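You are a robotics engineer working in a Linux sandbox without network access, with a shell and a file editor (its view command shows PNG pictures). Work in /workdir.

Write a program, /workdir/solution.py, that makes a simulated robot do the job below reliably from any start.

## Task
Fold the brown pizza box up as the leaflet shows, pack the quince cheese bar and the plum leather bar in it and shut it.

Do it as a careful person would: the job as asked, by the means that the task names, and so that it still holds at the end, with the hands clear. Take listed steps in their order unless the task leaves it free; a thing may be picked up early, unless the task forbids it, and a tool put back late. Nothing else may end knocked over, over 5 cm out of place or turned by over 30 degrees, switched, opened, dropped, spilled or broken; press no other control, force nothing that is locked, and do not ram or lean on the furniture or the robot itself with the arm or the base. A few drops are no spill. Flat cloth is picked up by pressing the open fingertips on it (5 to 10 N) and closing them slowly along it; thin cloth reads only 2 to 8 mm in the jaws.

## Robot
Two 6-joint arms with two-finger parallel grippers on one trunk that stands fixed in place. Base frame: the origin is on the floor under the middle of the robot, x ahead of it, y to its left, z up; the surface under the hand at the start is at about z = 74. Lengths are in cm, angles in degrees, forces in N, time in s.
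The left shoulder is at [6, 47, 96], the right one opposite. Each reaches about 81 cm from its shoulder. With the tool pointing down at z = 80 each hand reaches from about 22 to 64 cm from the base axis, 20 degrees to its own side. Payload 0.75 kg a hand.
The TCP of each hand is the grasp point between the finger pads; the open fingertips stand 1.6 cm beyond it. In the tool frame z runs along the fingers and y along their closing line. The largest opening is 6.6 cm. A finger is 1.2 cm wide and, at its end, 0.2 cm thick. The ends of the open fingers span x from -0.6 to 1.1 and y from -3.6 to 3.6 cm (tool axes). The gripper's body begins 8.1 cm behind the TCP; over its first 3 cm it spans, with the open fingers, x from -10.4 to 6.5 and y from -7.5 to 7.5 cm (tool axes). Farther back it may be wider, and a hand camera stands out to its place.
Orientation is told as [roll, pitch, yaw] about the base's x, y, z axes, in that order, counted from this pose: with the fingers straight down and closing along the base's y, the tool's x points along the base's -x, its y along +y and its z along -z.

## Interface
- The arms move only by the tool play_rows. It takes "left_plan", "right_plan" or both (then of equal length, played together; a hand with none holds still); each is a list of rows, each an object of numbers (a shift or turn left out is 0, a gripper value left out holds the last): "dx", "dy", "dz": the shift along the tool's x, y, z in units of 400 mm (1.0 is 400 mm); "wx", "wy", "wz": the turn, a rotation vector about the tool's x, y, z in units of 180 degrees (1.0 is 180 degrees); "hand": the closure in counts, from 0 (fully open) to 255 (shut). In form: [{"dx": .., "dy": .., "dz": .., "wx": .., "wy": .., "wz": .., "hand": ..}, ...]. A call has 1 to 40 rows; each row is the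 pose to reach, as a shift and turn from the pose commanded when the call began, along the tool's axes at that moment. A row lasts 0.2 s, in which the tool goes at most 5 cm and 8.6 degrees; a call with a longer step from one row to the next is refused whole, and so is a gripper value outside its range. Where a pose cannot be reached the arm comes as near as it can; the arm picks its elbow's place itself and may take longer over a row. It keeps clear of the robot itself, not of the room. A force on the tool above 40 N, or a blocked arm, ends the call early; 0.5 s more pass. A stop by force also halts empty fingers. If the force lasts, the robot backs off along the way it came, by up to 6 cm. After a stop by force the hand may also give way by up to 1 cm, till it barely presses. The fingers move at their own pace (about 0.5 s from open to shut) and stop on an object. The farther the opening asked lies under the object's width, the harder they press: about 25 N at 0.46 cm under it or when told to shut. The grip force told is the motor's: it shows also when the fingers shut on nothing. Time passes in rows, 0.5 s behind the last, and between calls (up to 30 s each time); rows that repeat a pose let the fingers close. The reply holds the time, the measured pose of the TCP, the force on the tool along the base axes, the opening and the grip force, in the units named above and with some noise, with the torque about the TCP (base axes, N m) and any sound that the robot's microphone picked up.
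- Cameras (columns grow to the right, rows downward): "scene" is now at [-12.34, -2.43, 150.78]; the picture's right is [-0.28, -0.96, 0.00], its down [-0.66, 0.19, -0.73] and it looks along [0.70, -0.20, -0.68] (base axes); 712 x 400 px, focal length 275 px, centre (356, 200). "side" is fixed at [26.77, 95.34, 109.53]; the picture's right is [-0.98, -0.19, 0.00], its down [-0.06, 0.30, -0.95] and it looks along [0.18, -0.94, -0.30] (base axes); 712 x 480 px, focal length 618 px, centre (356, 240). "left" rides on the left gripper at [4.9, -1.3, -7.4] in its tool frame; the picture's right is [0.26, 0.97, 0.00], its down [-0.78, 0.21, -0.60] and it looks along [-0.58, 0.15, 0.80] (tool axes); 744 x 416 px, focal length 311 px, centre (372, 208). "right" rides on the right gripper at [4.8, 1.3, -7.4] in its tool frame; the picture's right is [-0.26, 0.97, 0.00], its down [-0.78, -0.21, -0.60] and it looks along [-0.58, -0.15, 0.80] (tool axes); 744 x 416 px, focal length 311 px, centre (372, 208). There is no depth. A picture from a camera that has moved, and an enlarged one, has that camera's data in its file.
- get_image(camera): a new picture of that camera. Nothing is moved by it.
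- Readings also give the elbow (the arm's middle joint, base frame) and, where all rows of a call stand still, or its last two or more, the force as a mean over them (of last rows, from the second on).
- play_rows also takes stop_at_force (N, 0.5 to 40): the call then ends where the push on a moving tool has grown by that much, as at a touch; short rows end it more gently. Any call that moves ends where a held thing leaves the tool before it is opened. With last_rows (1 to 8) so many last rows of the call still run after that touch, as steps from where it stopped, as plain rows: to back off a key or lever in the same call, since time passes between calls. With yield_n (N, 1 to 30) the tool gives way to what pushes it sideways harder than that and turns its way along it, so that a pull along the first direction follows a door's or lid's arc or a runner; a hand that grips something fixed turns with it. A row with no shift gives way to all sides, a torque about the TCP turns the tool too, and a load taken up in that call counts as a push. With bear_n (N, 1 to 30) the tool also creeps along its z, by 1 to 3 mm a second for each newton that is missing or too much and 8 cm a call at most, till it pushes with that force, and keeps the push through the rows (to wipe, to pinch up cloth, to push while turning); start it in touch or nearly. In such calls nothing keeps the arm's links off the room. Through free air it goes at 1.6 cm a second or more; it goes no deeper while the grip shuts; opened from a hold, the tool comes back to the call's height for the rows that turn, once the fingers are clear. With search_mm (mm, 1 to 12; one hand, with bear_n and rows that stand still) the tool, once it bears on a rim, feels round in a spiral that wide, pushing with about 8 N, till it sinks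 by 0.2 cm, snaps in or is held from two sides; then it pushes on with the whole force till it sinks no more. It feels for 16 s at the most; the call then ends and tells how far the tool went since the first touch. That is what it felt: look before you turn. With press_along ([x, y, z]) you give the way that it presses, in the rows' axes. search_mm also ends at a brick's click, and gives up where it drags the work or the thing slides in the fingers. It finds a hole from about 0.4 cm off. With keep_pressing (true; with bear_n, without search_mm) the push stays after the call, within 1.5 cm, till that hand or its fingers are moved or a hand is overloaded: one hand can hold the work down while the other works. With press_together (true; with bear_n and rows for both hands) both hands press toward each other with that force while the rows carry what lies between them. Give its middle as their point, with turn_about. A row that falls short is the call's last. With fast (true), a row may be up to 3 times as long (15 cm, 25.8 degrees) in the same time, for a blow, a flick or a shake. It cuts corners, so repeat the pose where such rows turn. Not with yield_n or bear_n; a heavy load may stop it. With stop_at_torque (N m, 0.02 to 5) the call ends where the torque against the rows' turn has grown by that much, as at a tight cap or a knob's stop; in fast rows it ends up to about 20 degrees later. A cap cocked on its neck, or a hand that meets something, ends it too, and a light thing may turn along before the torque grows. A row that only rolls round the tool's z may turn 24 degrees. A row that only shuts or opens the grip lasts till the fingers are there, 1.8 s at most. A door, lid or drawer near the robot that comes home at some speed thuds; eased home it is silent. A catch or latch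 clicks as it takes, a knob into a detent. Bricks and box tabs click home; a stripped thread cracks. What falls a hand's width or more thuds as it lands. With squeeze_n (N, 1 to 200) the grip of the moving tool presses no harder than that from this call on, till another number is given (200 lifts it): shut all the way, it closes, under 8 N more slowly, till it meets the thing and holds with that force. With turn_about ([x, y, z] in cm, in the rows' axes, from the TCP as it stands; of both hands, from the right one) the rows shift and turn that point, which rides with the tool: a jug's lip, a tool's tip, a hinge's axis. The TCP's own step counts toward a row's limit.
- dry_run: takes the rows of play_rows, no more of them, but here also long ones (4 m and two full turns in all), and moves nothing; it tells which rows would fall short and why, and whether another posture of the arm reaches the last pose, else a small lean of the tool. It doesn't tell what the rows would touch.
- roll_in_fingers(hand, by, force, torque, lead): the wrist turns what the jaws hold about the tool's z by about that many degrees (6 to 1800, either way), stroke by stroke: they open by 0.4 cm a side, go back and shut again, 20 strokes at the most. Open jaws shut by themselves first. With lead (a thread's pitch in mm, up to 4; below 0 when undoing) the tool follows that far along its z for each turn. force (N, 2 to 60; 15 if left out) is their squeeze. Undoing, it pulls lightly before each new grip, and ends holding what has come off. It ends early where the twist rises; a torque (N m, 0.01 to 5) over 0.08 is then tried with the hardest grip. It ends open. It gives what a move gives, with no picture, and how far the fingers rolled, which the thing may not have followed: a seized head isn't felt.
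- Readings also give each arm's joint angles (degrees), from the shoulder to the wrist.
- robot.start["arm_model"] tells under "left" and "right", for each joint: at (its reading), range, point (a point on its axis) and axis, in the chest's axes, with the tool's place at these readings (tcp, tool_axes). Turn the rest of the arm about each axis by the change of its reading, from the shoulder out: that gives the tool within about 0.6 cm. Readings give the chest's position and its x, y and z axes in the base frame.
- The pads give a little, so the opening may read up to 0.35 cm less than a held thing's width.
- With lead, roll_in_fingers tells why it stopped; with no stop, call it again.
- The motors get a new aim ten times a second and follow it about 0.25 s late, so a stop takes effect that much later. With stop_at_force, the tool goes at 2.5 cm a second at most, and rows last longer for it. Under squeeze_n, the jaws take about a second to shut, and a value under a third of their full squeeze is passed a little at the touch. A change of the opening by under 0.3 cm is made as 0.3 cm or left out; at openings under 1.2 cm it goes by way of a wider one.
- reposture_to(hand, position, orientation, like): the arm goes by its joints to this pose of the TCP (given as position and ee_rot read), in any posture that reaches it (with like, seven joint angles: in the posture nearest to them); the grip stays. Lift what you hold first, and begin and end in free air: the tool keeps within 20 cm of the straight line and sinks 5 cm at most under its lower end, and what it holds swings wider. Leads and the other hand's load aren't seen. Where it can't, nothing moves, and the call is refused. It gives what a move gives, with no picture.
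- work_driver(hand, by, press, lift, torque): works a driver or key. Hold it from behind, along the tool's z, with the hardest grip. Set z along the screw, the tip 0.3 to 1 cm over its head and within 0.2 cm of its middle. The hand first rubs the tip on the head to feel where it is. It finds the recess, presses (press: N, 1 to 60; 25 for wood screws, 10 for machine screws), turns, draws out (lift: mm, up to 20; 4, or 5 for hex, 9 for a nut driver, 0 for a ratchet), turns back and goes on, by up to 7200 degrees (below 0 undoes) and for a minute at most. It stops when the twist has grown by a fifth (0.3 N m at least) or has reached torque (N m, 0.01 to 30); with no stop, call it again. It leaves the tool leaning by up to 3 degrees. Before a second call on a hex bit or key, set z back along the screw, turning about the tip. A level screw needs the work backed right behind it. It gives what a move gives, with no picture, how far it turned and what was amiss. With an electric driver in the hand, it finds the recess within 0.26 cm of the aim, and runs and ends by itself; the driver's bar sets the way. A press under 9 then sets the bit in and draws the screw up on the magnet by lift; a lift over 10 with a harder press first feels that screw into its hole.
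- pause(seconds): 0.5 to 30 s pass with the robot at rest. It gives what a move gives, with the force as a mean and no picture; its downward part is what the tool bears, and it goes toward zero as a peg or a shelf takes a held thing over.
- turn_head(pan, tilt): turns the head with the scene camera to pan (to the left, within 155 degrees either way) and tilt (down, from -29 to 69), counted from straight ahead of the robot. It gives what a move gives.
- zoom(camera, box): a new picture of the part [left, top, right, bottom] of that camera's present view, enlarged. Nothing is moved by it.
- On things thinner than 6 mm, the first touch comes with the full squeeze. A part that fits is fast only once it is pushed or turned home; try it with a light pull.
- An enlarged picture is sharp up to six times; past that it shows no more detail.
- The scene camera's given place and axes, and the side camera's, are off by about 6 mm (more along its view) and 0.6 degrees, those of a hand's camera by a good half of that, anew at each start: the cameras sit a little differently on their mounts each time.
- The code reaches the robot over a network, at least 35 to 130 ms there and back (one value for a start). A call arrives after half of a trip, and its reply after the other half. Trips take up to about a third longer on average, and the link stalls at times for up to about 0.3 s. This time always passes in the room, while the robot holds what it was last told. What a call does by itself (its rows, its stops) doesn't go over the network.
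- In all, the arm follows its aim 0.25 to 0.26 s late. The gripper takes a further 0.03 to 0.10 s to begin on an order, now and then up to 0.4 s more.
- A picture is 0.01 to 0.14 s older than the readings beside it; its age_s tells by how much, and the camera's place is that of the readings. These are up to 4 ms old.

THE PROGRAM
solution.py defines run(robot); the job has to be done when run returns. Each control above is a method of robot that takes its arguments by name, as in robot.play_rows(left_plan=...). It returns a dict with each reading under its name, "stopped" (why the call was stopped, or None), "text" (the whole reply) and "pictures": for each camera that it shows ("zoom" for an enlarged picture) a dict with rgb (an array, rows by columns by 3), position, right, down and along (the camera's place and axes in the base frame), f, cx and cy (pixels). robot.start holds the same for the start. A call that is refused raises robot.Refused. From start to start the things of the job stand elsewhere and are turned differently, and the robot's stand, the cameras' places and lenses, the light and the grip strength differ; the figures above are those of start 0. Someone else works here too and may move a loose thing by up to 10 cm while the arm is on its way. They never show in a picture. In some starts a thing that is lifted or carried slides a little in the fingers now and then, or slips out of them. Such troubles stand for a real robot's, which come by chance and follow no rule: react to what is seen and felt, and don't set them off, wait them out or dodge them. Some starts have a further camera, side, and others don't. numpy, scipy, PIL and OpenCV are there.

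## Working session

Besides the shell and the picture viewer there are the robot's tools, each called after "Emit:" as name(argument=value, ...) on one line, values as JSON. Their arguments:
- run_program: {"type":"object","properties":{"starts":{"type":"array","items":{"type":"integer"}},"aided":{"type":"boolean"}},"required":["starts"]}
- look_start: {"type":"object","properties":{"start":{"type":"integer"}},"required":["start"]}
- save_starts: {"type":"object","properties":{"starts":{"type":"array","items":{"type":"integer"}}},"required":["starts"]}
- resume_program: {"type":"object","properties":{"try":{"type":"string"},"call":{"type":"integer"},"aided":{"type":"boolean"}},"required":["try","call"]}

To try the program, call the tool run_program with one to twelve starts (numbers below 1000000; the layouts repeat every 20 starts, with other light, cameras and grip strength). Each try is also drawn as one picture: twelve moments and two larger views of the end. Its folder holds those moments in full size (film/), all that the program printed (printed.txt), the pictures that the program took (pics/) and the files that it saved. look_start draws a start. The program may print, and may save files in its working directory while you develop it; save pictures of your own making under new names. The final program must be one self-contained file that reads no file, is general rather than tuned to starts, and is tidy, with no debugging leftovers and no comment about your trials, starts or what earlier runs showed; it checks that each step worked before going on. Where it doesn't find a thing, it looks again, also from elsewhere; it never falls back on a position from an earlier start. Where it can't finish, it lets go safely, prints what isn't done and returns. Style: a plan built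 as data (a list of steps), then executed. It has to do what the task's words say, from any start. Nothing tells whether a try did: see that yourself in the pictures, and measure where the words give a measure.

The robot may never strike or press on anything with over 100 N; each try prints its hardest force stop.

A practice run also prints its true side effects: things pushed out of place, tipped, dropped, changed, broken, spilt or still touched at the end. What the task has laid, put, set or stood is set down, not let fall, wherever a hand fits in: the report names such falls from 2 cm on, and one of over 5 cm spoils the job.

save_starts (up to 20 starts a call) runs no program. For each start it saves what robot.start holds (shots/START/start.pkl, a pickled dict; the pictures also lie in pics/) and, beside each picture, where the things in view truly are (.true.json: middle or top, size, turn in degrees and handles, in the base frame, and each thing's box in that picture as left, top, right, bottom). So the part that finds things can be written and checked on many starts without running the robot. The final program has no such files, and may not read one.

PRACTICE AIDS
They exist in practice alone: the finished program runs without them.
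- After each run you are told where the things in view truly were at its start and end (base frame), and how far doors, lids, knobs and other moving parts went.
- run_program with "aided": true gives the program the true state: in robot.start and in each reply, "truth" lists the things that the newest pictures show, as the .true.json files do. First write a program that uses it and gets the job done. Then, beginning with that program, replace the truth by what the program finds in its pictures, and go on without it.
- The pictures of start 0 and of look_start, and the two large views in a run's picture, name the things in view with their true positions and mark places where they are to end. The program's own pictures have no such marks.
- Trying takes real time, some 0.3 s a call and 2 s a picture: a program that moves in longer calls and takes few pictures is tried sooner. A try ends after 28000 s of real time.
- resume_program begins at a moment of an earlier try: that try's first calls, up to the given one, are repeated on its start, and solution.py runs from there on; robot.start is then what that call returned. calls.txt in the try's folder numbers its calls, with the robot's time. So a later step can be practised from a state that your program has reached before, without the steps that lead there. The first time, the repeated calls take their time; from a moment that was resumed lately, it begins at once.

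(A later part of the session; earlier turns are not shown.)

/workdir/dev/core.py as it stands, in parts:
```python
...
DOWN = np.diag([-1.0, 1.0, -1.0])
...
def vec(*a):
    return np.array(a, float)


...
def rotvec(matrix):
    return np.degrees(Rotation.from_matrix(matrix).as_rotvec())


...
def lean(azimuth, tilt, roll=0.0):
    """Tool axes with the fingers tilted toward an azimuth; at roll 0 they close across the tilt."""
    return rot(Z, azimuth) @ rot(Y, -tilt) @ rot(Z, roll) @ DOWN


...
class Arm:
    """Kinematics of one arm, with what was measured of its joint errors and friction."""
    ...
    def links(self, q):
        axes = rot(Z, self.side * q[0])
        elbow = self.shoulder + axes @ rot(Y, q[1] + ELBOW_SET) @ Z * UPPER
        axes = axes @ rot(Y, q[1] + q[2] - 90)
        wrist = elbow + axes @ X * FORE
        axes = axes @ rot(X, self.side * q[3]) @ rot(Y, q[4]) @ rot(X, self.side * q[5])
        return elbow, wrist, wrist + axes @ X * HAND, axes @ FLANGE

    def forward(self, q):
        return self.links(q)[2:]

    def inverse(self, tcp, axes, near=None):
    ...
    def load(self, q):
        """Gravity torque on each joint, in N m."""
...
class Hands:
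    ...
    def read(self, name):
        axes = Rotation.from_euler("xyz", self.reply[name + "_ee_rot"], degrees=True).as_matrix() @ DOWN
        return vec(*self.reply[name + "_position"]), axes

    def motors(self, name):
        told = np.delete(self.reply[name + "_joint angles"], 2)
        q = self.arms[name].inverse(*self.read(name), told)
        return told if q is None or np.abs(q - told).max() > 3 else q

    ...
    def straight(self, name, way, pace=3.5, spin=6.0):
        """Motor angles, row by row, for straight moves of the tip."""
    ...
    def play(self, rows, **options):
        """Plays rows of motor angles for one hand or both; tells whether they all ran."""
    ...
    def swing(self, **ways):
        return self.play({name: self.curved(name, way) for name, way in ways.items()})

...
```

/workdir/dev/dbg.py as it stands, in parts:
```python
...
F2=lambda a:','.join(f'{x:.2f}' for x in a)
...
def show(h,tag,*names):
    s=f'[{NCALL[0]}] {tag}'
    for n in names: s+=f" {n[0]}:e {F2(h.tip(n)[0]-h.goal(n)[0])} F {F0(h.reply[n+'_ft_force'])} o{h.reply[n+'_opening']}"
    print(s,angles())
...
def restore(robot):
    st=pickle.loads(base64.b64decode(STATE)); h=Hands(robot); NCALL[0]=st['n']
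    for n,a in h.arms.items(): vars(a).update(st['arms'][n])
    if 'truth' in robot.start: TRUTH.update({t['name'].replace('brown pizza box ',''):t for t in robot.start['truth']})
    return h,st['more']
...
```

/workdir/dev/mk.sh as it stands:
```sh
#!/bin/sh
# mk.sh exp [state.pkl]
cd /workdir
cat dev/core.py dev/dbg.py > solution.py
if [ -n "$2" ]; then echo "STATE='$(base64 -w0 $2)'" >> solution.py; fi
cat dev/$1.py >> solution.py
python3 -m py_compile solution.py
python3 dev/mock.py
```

Emit:
resume_program(try="022_start0", call=91, aided=true)

```text
start 0: the program ran to its end; ended at 234 s after 31 calls; force stops 0; side effects: sweets box is still touched; picture: runs/023_start0/film.png
truly, at the start (base frame, cm): brown pizza box middle [42.2, 10.4, 74.1], turned -10.0 degrees; quince cheese bar middle [37.3, -24.0, 74.8], turned -64.0 degrees; brown pizza box inside top [42.2, 10.5, 74.3], turned -10.0 degrees; plum leather bar middle [63.2, -18.3, 74.8], turned -99.0 degrees; brown pizza box left front ear middle [29.3, 1.3, 74.1], turned to -0.0 degrees (shut 90.0, open 0.0); brown pizza box left side middle [31.3, 12.3, 74.1], turned to -0.0 degrees (shut 90.0, open 0.0); brown pizza box inner wall middle [39.0, -7.4, 74.1], turned to -0.0 degrees (shut 90.0, open 0.0); brown pizza box front wall middle [40.1, -1.0, 74.1], turned to -0.0 degrees (shut 90.0, open 0.0); brown pizza box wall top middle [39.5, -4.2, 74.1], turned to -0.0 degrees (shut 90.0, open 0.0); brown pizza box left back ear middle [33.3, 23.4, 74.1], turned to 0.0 degrees (shut 90.0, open 0.0); brown pizza box back wall middle [44.2, 21.8, 74.1], turned to -0.0 degrees (shut 90.0, open 0.0); brown pizza box right front ear middle [51.0, -2.7, 74.1], turned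 to -0.0 degrees (shut 90.0, open 0.0); brown pizza box right side middle [53.1, 8.4, 74.1], turned to -0.0 degrees (shut 90.0, open 0.0); brown pizza box left lid wing middle [36.5, 34.8, 74.1], turned to 0.0 degrees (shut 90.0, open 0.0); brown pizza box right back ear middle [55.0, 19.5, 74.1], turned to 0.0 degrees (shut 90.0, open 0.0)
truly, at the end (base frame, cm): brown pizza box middle [48.0, 8.4, 74.1], turned -13.0 degrees; quince cheese bar middle [37.3, -24.0, 74.8], turned -64.0 degrees; brown pizza box inside top [48.1, 8.6, 74.3], turned -13.0 degrees; plum leather bar middle [63.2, -18.3, 74.8], turned -99.0 degrees; brown pizza box left side middle [39.9, 10.3, 77.1], turned to 86.9 degrees (shut 90.0, open 0.0); brown pizza box front wall middle [45.4, -2.9, 74.2], turned to 0.2 degrees (shut 90.0, open 0.0); brown pizza box left back ear middle [40.7, 21.1, 77.0], turned to -34.7 degrees (shut 90.0, open 0.0); brown pizza box right side middle [58.8, 5.9, 74.2], turned to 0.1 degrees (shut 90.0, open 0.0); brown pizza box wall top middle [44.7, -6.0, 74.2], turned to 0.3 degrees (shut 90.0, open 0.0); brown pizza box right front ear middle [56.2, -5.1, 74.2], turned to 0.7 degrees (shut 90.0, open 0.0); brown pizza box left front ear middle [35.9, 0.1, 77.0], turned to -33.0 degrees (shut 90.0, open 0.0); brown pizza box inner wall middle [43.9, -9.1, 74.2], turned to 0.3 degrees (shut 90.0, open 0.0); brown pizza box back wall middle [50.6, 19.7, 74.1], turned to -0.0 degrees (shut 90.0, open 0.0); brown pizza box right back ear middle [61.3, 16.9, 74.2], turned to 0.2 degrees (shut 90.0, open 0.0); brown pizza box left lid wing middle [43.5, 33.0, 74.2], turned to 0.2 degrees (shut 90.0, open 0.0); brown pizza box lid middle [53.1, 30.5, 74.2],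 turned to 0.0 degrees (shut 90.0, open 0.0)
truly, parts that move: brown pizza box left front ear turns from 90 (shut) to 0 (open) degrees: -0 at the start, -68.7 to -0 on the way, -33 at the end; brown pizza box left side turns from 90 (shut) to 0 (open) degrees: -0 at the start, -0 to 159.6 on the way, 86.9 at the end; brown pizza box inner wall turns from 90 (shut) to 0 (open) degrees: -0 at the start, -0 to 0.3 on the way, 0.3 at the end; brown pizza box front wall turns from 90 (shut) to 0 (open) degrees: -0 at the start, -0 to 1 on the way, 0.2 at the end; brown pizza box wall top turns from 90 (shut) to 0 (open) degrees: -0 at the start, -0 to 0.4 on the way, 0.3 at the end; brown pizza box left back ear turns from 90 (shut) to 0 (open) degrees: 0 at the start, -72.2 to 0 on the way, -34.7 at the end; brown pizza box back wall turns from 90 (shut) to 0 (open) degrees: -0 at the start, -2.8 to 0.1 on the way, -0 at the end; brown pizza box right front ear turns from 90 (shut) to 0 (open) degrees: -0 at the start, -0 to 1 on the way, 0.7 at the end
[69] cl 30 f=0.0 l:e 0.43,-0.16,0.72 F -8,8,14 o5.76 | LS=56 RFE=1 @45.2,9.4,74.1 -9 t0
[70] cl 50 f=0.1 l:e 0.38,-0.18,0.72 F -10,9,15 o5.19 | LS=56 RFE=1 @45.1,9.4,74.1 -9 t0
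[71] cl 70 f=0.0 l:e 0.31,-0.18,0.71 F -11,9,14 o4.75 | LS=61 RFE=1 @45.1,9.4,74.1 -9 t0
[72] cl 90 f=0.1 l:e 0.31,-0.15,0.72 F -10,8,15 o4.19 | LS=67 RFE=1 @45.1,9.4,74.1 -9 t0
[73] cl 110 f=0.0 l:e 0.24,-0.18,0.74 F -10,8,14 o3.74 | LS=71 RFE=1 @45.1,9.4,74.1 -9 t0
[74] cl 130 f=0.1 l:e 0.27,-0.24,0.71 F -11,8,16 o3.19 | LS=76 RFE=1 @45.2,9.3,74.1 -9 t0
[75] cl 150 f=0.0 l:e 0.24,-0.23,0.72 F -10,8,16 o2.65 | LS=81 RFE=1 @45.2,9.3,74.1 -9 t0
[77] up | LS=56 RFE=1 @45.6,9.3,74.2 -10 t0
[83] at 130 l:e -0.33,-0.14,0.11 F -12,8,6 o0.0 r:e 0.52,0.18,1.03 F -1,-4,7 o6.59 | LS=119 RFE=1 @46.4,9.3,74.1 -10 t0
[84] off | LS=61 RFE=1 @46.4,9.3,74.1 -10 t0
[86] at 150 l:e -0.42,-0.25,0.47 F -12,9,13 o0.0 r:e 0.77,0.04,1.04 F -2,-4,6 o6.59 | LBE=-10 LFE=-10 LS=140 RFE=1 @46.8,9.2,74.1 -10 t0
[87] off | LBE=-1 LFE=-1 LS=72 RFE=1 @46.8,9.2,74.1 -10 t0
[89] at 165 l:e -0.15,-0.43,1.28 F -14,11,22 o0.0 r:e 1.24,-0.30,1.01 F 1,-3,6 o6.55 | LBE=-27 LFE=-27 LS=147 RFE=1 @47.5,8.7,74.1 -12 t0
[90] off | LBE=-13 LFE=-13 LS=80 RFE=1 @47.5,8.8,74.1 -12 t0
[92] at 180 l:e 0.09,-0.56,1.48 F -15,12,24 o0.0 r:e 1.77,-0.72,1.06 F 3,-2,6 o6.51 | LBE=-72 LFE=-68 LS=160 RFE=1 @48.2,8.2,74.1 -13 t0
[94] off | LBE=-35 LFE=-33 LS=87 RFE=1 @48.0,8.4,74.1 -13 t0
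[95] wait | LBE=-35 LFE=-33 LS=87 RFE=1 @48.0,8.4,74.1 -13 t0
== checkpoint side at call 95 t=233.7
```

```bash
cd /workdir
cat > dev/an7.py <<'E'
exec(open('dev/core.py').read()); exec(open('dev/dbg.py').read())
def jac(a,q):
    p,R=a.forward(q); J=[]
    for e in np.eye(6):
        p2,R2=a.forward(q+e*.01); J.append(np.r_[(p2-p)/100/np.radians(.01),rotvec(R2@R.T)/.01])
    return np.array(J)
for run in ('runs/009_start4','runs/009_start5'):
  L=pickle.load(open(run+'/log.pkl','rb'))
  for n in('left','right'):
    a=Arm(n); D=[]
    for cm,r in L:
        if n in cm and not r['stopped'] and 'short' not in r['text']:
            qc=cm[n][1][-1]; told=np.delete(r[n+'_joint angles'],2)
            q=a.inverse(vec(*r[n+'_position']),Rotation.from_euler('xyz',r[n+'_ee_rot'],degrees=True).as_matrix()@DOWN,told)
            if qc is None or q is None or abs(q[4])<15 or abs(q-qc).max()>4: continue
            D.append((q-qc,jac(a,q)@np.r_[r[n+'_ft_force'],r[n+'_wrist_torque']],a.load(q)))
    D=np.array(D); print(run[-1],n,len(D),end=' ')
    for j in range(6):
        M=np.stack([D[:,1,j],D[:,2,j] if j in(1,2,3,4) else 0*D[:,2,j],np.ones(len(D))],1)
        c=np.linalg.lstsq(M,D[:,0,j],rcond=None)[0]; print(f'| {c[0]:.3f} g{c[1]:.2f} {c[2]:.2f} ({np.std(D[:,0,j]-M@c):.2f};t{np.std(D[:,1,j]):.2f})',end='')
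    print()
E
python3 dev/an7.py
```

```text
4 left 40 | 0.101 g0.00 0.05 (0.12;t0.38)| 0.140 g-0.20 1.77 (0.79;t0.97)| 0.091 g0.45 -1.64 (0.30;t3.80)| -0.118 g-0.73 -0.08 (0.22;t0.13)| -0.023 g1.33 -0.09 (0.29;t2.58)| -1.234 g0.00 0.20 (0.29;t0.05)
4 right 40 | 0.152 g0.00 -0.06 (0.19;t0.31)| -0.057 g-0.02 0.78 (0.72;t1.39)| 0.066 g0.29 -1.34 (0.39;t4.06)| 0.432 g0.79 -0.07 (0.29;t0.17)| 0.007 g2.30 -0.06 (0.32;t2.95)| 0.143 g0.00 -0.05 (0.32;t0.05)
5 left 40 | 0.143 g0.00 -0.03 (0.12;t0.42)| 0.184 g-0.11 1.12 (0.77;t0.99)| 0.118 g-0.06 0.08 (0.24;t3.58)| 0.134 g-1.35 -0.02 (0.25;t0.13)| -0.042 g0.33 0.13 (0.25;t2.43)| -0.233 g0.00 0.03 (0.31;t0.05)
5 right 40 | 0.022 g0.00 -0.04 (0.11;t0.37)| -0.199 g0.02 0.70 (0.76;t1.34)| 0.102 g0.00 -0.15 (0.28;t4.47)| 0.860 g0.70 -0.54 (0.29;t0.14)| -0.029 g1.78 -0.11 (0.31;t3.25)| -0.357 g0.00 0.18 (0.31;t0.05)
```

```bash
cd /workdir && cat > dev/an7.py <<'E'
exec(open('dev/core.py').read()); exec(open('dev/dbg.py').read())
def jac(a,q,wrist=False):
    f=(lambda q:(a.links(q)[1],a.links(q)[3])) if wrist else a.forward
    p,R=f(q); J=[]
    for e in np.eye(6):
        p2,R2=f(q+e*.01); J.append(np.r_[(p2-p)/100/np.radians(.01),rotvec(R2@R.T)/.01])
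    return np.array(J)
for hyp in ('pinv','first3','wrist','full'):
 for run in ('runs/009_start4','runs/009_start5'):
    L=pickle.load(open(run+'/log.pkl','rb')); M=[];Fs=[]
    for n in('left','right'):
      a=Arm(n)
      for cm,r in L:
        if n in cm and not r['stopped'] and 'short' not in r['text']:
            qc=cm[n][1][-1]; told=np.delete(r[n+'_joint angles'],2)
            q=a.inverse(vec(*r[n+'_position']),Rotation.from_euler('xyz',r[n+'_ee_rot'],degrees=True).as_matrix()@DOWN,told)
            if qc is None or q is None or abs(q[4])<15 or abs(q-qc).max()>4: continue
            J=jac(a,q,hyp=='wrist')
            P=np.linalg.pinv(J[:,:3]) if hyp=='pinv' else np.linalg.inv(J)[:3] if hyp=='full' else np.c_[np.linalg.inv(J[:3,:3]),np.zeros((3,3))]
            M.append(np.c_[P*(q-qc),P*a.load(q)]); Fs.append(r[n+'_ft_force'])
    M=np.vstack(M); Fs=np.ravel(Fs); c=np.linalg.lstsq(M,Fs,rcond=1e-6)[0]; print(hyp,F2(c),np.std(Fs-M@c).round(2),Fs.std().round(1))
E
python3 dev/an7.py
```

```text
pinv 1.01,3.23,8.11,0.98,5.82,0.00,-0.00,-0.01,0.14,-6.60,5.35,0.00 5.46 9.0
pinv 0.93,2.19,10.48,-0.25,4.48,-0.00,0.00,0.06,0.02,-6.06,11.47,0.00 4.38 9.4
first3 0.16,3.40,2.21,0.00,0.00,0.00,0.00,-0.06,0.26,0.00,0.00,0.00 5.57 9.0
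first3 0.57,2.27,4.23,0.00,0.00,0.00,0.00,-0.04,0.30,0.00,0.00,0.00 4.57 9.4
wrist 0.15,4.07,0.91,-0.00,0.00,0.00,0.00,-0.13,0.15,0.00,0.00,0.00 3.88 9.0
wrist 0.38,3.30,1.74,-0.00,0.00,0.00,0.00,-0.13,0.16,0.00,0.00,0.00 3.13 9.4
full 0.67,3.99,1.09,0.46,-0.64,-0.37,0.00,-0.13,0.13,7.38,-0.28,0.00 3.83 9.0
full 0.49,3.22,1.88,2.20,-0.50,-0.37,-0.00,-0.14,0.11,6.29,-1.05,0.00 3.1 9.4
```

```bash
cd /workdir && cat > dev/x7.py <<'E'
def run(robot):
    h,m=restore(robot); out=[]
    spot={'left':vec(42,33,74.3),'right':vec(46,-34,74)}
    for az,t,roll in ((0,0,0),(0,35,0),(70,35,0),(-50,30,90)):
        R={n:lean(a.side*az+(20*a.side),t,roll) for n,a in h.arms.items()}
        h.swing(**{n:[(spot[n]+Z*5,R[n],255)] for n in spot})
        for d in ((0,0,1),(0,0,-.6),(0,0,-1.2),(.7,0,-1.2),(-.7,0,-1.2),(0,.7,-1.2),(0,-.7,-1.2),(0,0,-1.2),(0,0,4)):
            h.play({n:h.straight(n,[(spot[n]+vec(*d),R[n],255)],.5 if d[2]<0 else 2) for n in spot})
            for n,a in h.arms.items(): out.append((n,d,a.inverse(*a.sent,a.aim),h.motors(n),a.way.copy(),h.reply[n+'_ft_force'],h.reply[n+'_wrist_torque']))
            if d[:2]==(0,0) and d[2]==-1.2: show(h,f'{az} {t}','left','right')
    pickle.dump(out,open('id.pkl','wb'))
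E
sh dev/mk.sh x7 runs/011_start0/state_cal.pkl
```

```text
[47] 0 0 l:e -0.05,-0.03,-0.39 F 1,-2,0 o0.0 r:e -0.07,0.03,-0.45 F -0,0,0 o0.0 | 
[52] 0 0 l:e 0.16,0.06,0.38 F 1,-2,0 o0.0 r:e -0.18,-0.00,-0.45 F -0,0,0 o0.0 | 

  File "solution.py", line 542, in run
    h.swing(**{n:[(spot[n]+Z*5,R[n],255)] for n in spot})
  File "solution.py", line 248, in swing
    return self.play({name: self.curved(name, way) for name, way in ways.items()})
  File "solution.py", line 213, in curved
    q1 = arm.motors_at(tip, axes)
  File "solution.py", line 133, in motors_at
    raise Failed(f"the {self.name} hand does not reach {np.round(tip, 1)}")
Failed: the left hand does not reach [42.  33.  79.3]
```

Emit:
resume_program(try="011_start0", call=43)

```text
start 0: the program crashed; ended at 91 s after 10 calls; force stops 1, the hardest at 40 N; side effects: none; picture: runs/024_start0/film.png
truly, at the start (base frame, cm): brown pizza box middle [42.2, 10.4, 74.1], turned -10.0 degrees; quince cheese bar middle [37.3, -24.0, 74.8], turned -64.0 degrees; brown pizza box inside top [42.2, 10.5, 74.3], turned -10.0 degrees; plum leather bar middle [63.2, -18.3, 74.8], turned -99.0 degrees; brown pizza box left front ear middle [29.3, 1.3, 74.1], turned to -0.0 degrees (shut 90.0, open 0.0); brown pizza box left side middle [31.3, 12.3, 74.1], turned to -0.0 degrees (shut 90.0, open 0.0); brown pizza box inner wall middle [39.0, -7.4, 74.1], turned to -0.0 degrees (shut 90.0, open 0.0); brown pizza box front wall middle [40.1, -1.0, 74.1], turned to -0.0 degrees (shut 90.0, open 0.0); brown pizza box wall top middle [39.5, -4.2, 74.1], turned to -0.0 degrees (shut 90.0, open 0.0); brown pizza box left back ear middle [33.3, 23.4, 74.1], turned to 0.0 degrees (shut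 90.0, open 0.0); brown pizza box back wall middle [44.2, 21.8, 74.1], turned to -0.0 degrees (shut 90.0, open 0.0); brown pizza box right front ear middle [51.0, -2.7, 74.1], turned to -0.0 degrees (shut 90.0, open 0.0); brown pizza box right side middle [53.1, 8.4, 74.1], turned to -0.0 degrees (shut 90.0, open 0.0); brown pizza box left lid wing middle [36.5, 34.8, 74.1], turned to 0.0 degrees (shut 90.0, open 0.0); brown pizza box right back ear middle [55.0, 19.5, 74.1], turned to 0.0 degrees (shut 90.0, open 0.0)
truly, at the end (base frame, cm): brown pizza box middle [42.8, 10.1, 74.2], turned -10.0 degrees; quince cheese bar middle [37.3, -24.0, 74.8], turned -64.0 degrees; brown pizza box inside top [42.8, 10.2, 74.3], turned -10.0 degrees; plum leather bar middle [63.2, -18.3, 74.8], turned -99.0 degrees; brown pizza box lid middle [46.8, 32.3, 74.1], turned to 0.0 degrees (shut 90.0, open 0.0); brown pizza box left lid wing middle [37.1, 34.4, 74.2], turned to 0.1 degrees (shut 90.0, open 0.0); brown pizza box back wall middle [44.8, 21.4, 74.2], turned to -0.0 degrees (shut 90.0, open 0.0); brown pizza box lid flap middle [48.7, 42.7, 74.2], turned to 0.0 degrees (shut 90.0, open 0.0); brown pizza box left back ear middle [33.9, 23.1, 74.2], turned to 0.0 degrees (shut 90.0, open 0.0); brown pizza box right lid wing middle [56.7, 30.9, 74.2], turned to 0.0 degrees (shut 90.0, open 0.0); brown pizza box right back ear middle [55.7, 19.2, 74.2], turned to 0.0 degrees (shut 90.0, open 0.0); brown pizza box left side middle [31.9, 12.0, 74.2], turned to 0.0 degrees (shut 90.0, open 0.0); brown pizza box right side middle [53.7, 8.1, 74.2], turned to 0.0 degrees (shut 90.0, open 0.0); brown pizza box inner wall middle [39.6, -7.7, 74.2], turned to 0.0 degrees (shut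 90.0, open 0.0); brown pizza box wall top middle [40.1, -4.5, 74.2], turned to 0.0 degrees (shut 90.0, open 0.0); brown pizza box right front ear middle [51.7, -3.0, 74.2], turned to 0.0 degrees (shut 90.0, open 0.0)
truly, parts that move: brown pizza box left front ear turns from 90 (shut) to 0 (open) degrees: -0 at the start, -0 to -0 on the way, -0 at the end; brown pizza box left side turns from 90 (shut) to 0 (open) degrees: -0 at the start, -0 to -0 on the way, 0 at the end; brown pizza box inner wall turns from 90 (shut) to 0 (open) degrees: -0 at the start, -0 to -0 on the way, 0 at the end; brown pizza box front wall turns from 90 (shut) to 0 (open) degrees: -0 at the start, -0 to -0 on the way, -0 at the end; brown pizza box wall top turns from 90 (shut) to 0 (open) degrees: -0 at the start, -0 to -0 on the way, 0 at the end; brown pizza box left back ear turns from 90 (shut) to 0 (open) degrees: 0 at the start, 0 to 0 on the way, 0 at the end; brown pizza box back wall turns from 90 (shut) to 0 (open) degrees: -0 at the start, -0 to -0 on the way, -0 at the end; brown pizza box right front ear turns from 90 (shut) to 0 (open) degrees: -0 at the start, -0 to -0 on the way, 0 at the end
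[47] 0 0 l:e 0.15,0.01,1.24 F -18,9,33 o0.0 r:e 0.18,0.11,1.36 F -17,-4,30 o0.0 | 
  [48] TEXT stopped in row 2 (right hand): the force on the tool passed its limit at 40 N (the readings are from []
[52] 0 0 l:e 0.77,-0.31,1.29 F 7,-4,3 o0.0 r:e 0.21,-0.01,1.37 F -21,-8,23 o0.0 | 
Traceback (most recent call last):
  File "solution.py", line 542, in run
    h.swing(**{n:[(spot[n]+Z*5,R[n],255)] for n in spot})
    ~~~~~~~^^^^^^^^^^^^^^^^^^^^^^^^^^^^^^^^^^^^^^^^^^^^^^
  File "solution.py", line 248, in swing
    return self.play({name: self.curved(name, way) for name, way in ways.items()})
                            ~~~~~~~~~~~^^^^^^^^^^^
  File "solution.py", line 213, in curved
    q1 = arm.motors_at(tip, axes)
  File "solution.py", line 133, in motors_at
    raise Failed(f"the {self.name} hand does not reach {np.round(tip, 1)}")
<run_path>.Failed: the left hand does not reach [42.  33.  79.3]
```

```bash
cd /workdir && sed -i 's/((0,0,0),(0,35,0),(70,35,0),(-50,30,90))/((0,0,0),(0,35,0),(55,30,0),(-50,30,90))/; s/vec(42,33,74.3)/vec(46,29,74.3)/; s/-1\.2/-.8/g; s/(0,0,-.6)/(0,0,-.4)/; s/\.7,/.4,/g' dev/x7.py && sh dev/mk.sh x7 runs/011_start0/state_cal.pkl
```

```text
MOCK: wrist straight left [46.7 27.7 82.3]
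MOCK: wrist straight left [44.8 27.4 81.6]
MOCK: wrist straight left [44.8 27.4 81.6]
MOCK: wrist straight left [44.8 27.4 81.6]
MOCK: wrist straight left [44.8 27.4 81.6]
MOCK: wrist straight left [44.8 27.4 81.6]
... 8 in all
MOCK: wrist straight left [44.8 27.4 81.6]
MOCK: wrist straight right [ 45.9 -33.7  81.6]

  File "solution.py", line 544, in run
    h.play({n:h.straight(n,[(spot[n]+vec(*d),R[n],255)],.5 if d[2]<0 else 2) for n in spot})
  File "solution.py", line 202, in straight
    q = arm.motors_at(tip0 + (tip - tip0) * t, axes0 @ turn(swing * t), q)
  File "solution.py", line 133, in motors_at
    raise Failed(f"the {self.name} hand does not reach {np.round(tip, 1)}")
Failed: the right hand does not reach [ 46. -34.  75.]
```

```bash
cd /workdir && sed -i 's/((0,0,0),(0,35,0),(55,30,0),(-50,30,90))/((0,10,0),(10,30,0),(65,35,0),(-30,30,90))/; s/vec(46,29,74.3)/vec(52,22,74.3)/; s/vec(46,-34,74)/vec(51,-20,74)/' dev/x7.py && sh dev/mk.sh x7 runs/011_start0/state_cal.pkl
```

```text
MOCK: wrist straight left [52.2 20.6 76.9]
MOCK: wrist straight left [52.2 20.6 76.4]
MOCK: wrist straight left [52.2 20.6 76. ]
MOCK: wrist straight left [52.5 20.7 76. ]
MOCK: wrist straight left [52.2 20.4 77.1]
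MOCK: wrist straight left [51.8 20.4 77.1]
... 11 in all
[67] 65 35 l:e -0.02,0.12,-0.60 F 1,-2,0 o0.0 r:e -0.02,-0.13,-0.60 F -0,0,0 o0.0 | 
[72] 65 35 l:e 0.13,0.01,0.63 F 1,-2,0 o0.0 r:e -0.16,0.00,-0.64 F -0,0,0 o0.0 | 

  File "solution.py", line 544, in run
    h.play({n:h.straight(n,[(spot[n]+vec(*d),R[n],255)],.5 if d[2]<0 else 2) for n in spot})
  File "solution.py", line 202, in straight
    q = arm.motors_at(tip0 + (tip - tip0) * t, axes0 @ turn(swing * t), q)
  File "solution.py", line 133, in motors_at
    raise Failed(f"the {self.name} hand does not reach {np.round(tip, 1)}")
Failed: the left hand does not reach [52.  22.  75.3]
```

```bash
cd /workdir && sed -i 's/((0,10,0),(10,30,0),(65,35,0),(-30,30,90))/((0,10,0),(45,35,0),(65,35,0),(-40,30,0))/' dev/x7.py && sh dev/mk.sh x7 runs/011_start0/state_cal.pkl
```

```text
mock ok
```

```bash
cd /workdir; ls; ls dev runs; wc -l dev/*.py
```

```text
__pycache__
dev
pics
runs
shots
solution.py
start0
tmp
dev:
an1.py
an2.py
an3.py
an4.py
an5.py
an6.py
an7.py
core.py
dbg.py
e1.py
e2.py
e3.py
e4.py
e5.py
kin.py
lib0.py
mk.sh
mock.py
mont.py
rect.py
vis0.py
x1.py
x2.py
x3.py
x4.py
x5.py
x6.py
x7.py

runs:
002_start0
003_start0
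004_start7
005_start7
006_start7
007_start7
008_start13
009_start4
009_start5
010_start10
010_start16
011_start0
012_start0
013_start0
014_start0
015_start0
016_start0
017_start0
018_start0
019_start0
020_start0
021_start0
022_start0
023_start0
024_start0
   17 dev/an1.py
   26 dev/an2.py
   39 dev/an3.py
   56 dev/an4.py
   15 dev/an5.py
    7 dev/an6.py
   21 dev/an7.py
  481 dev/core.py
   54 dev/dbg.py
   23 dev/e1.py
   12 dev/e2.py
   16 dev/e3.py
   27 dev/e4.py
   20 dev/e5.py
   24 dev/kin.py
  124 dev/lib0.py
   49 dev/mock.py
   13 dev/mont.py
   21 dev/rect.py
   43 dev/vis0.py
   34 dev/x1.py
   17 dev/x2.py
   28 dev/x3.py
   19 dev/x4.py
   28 dev/x5.py
   25 dev/x6.py
   11 dev/x7.py
 1250 total
```

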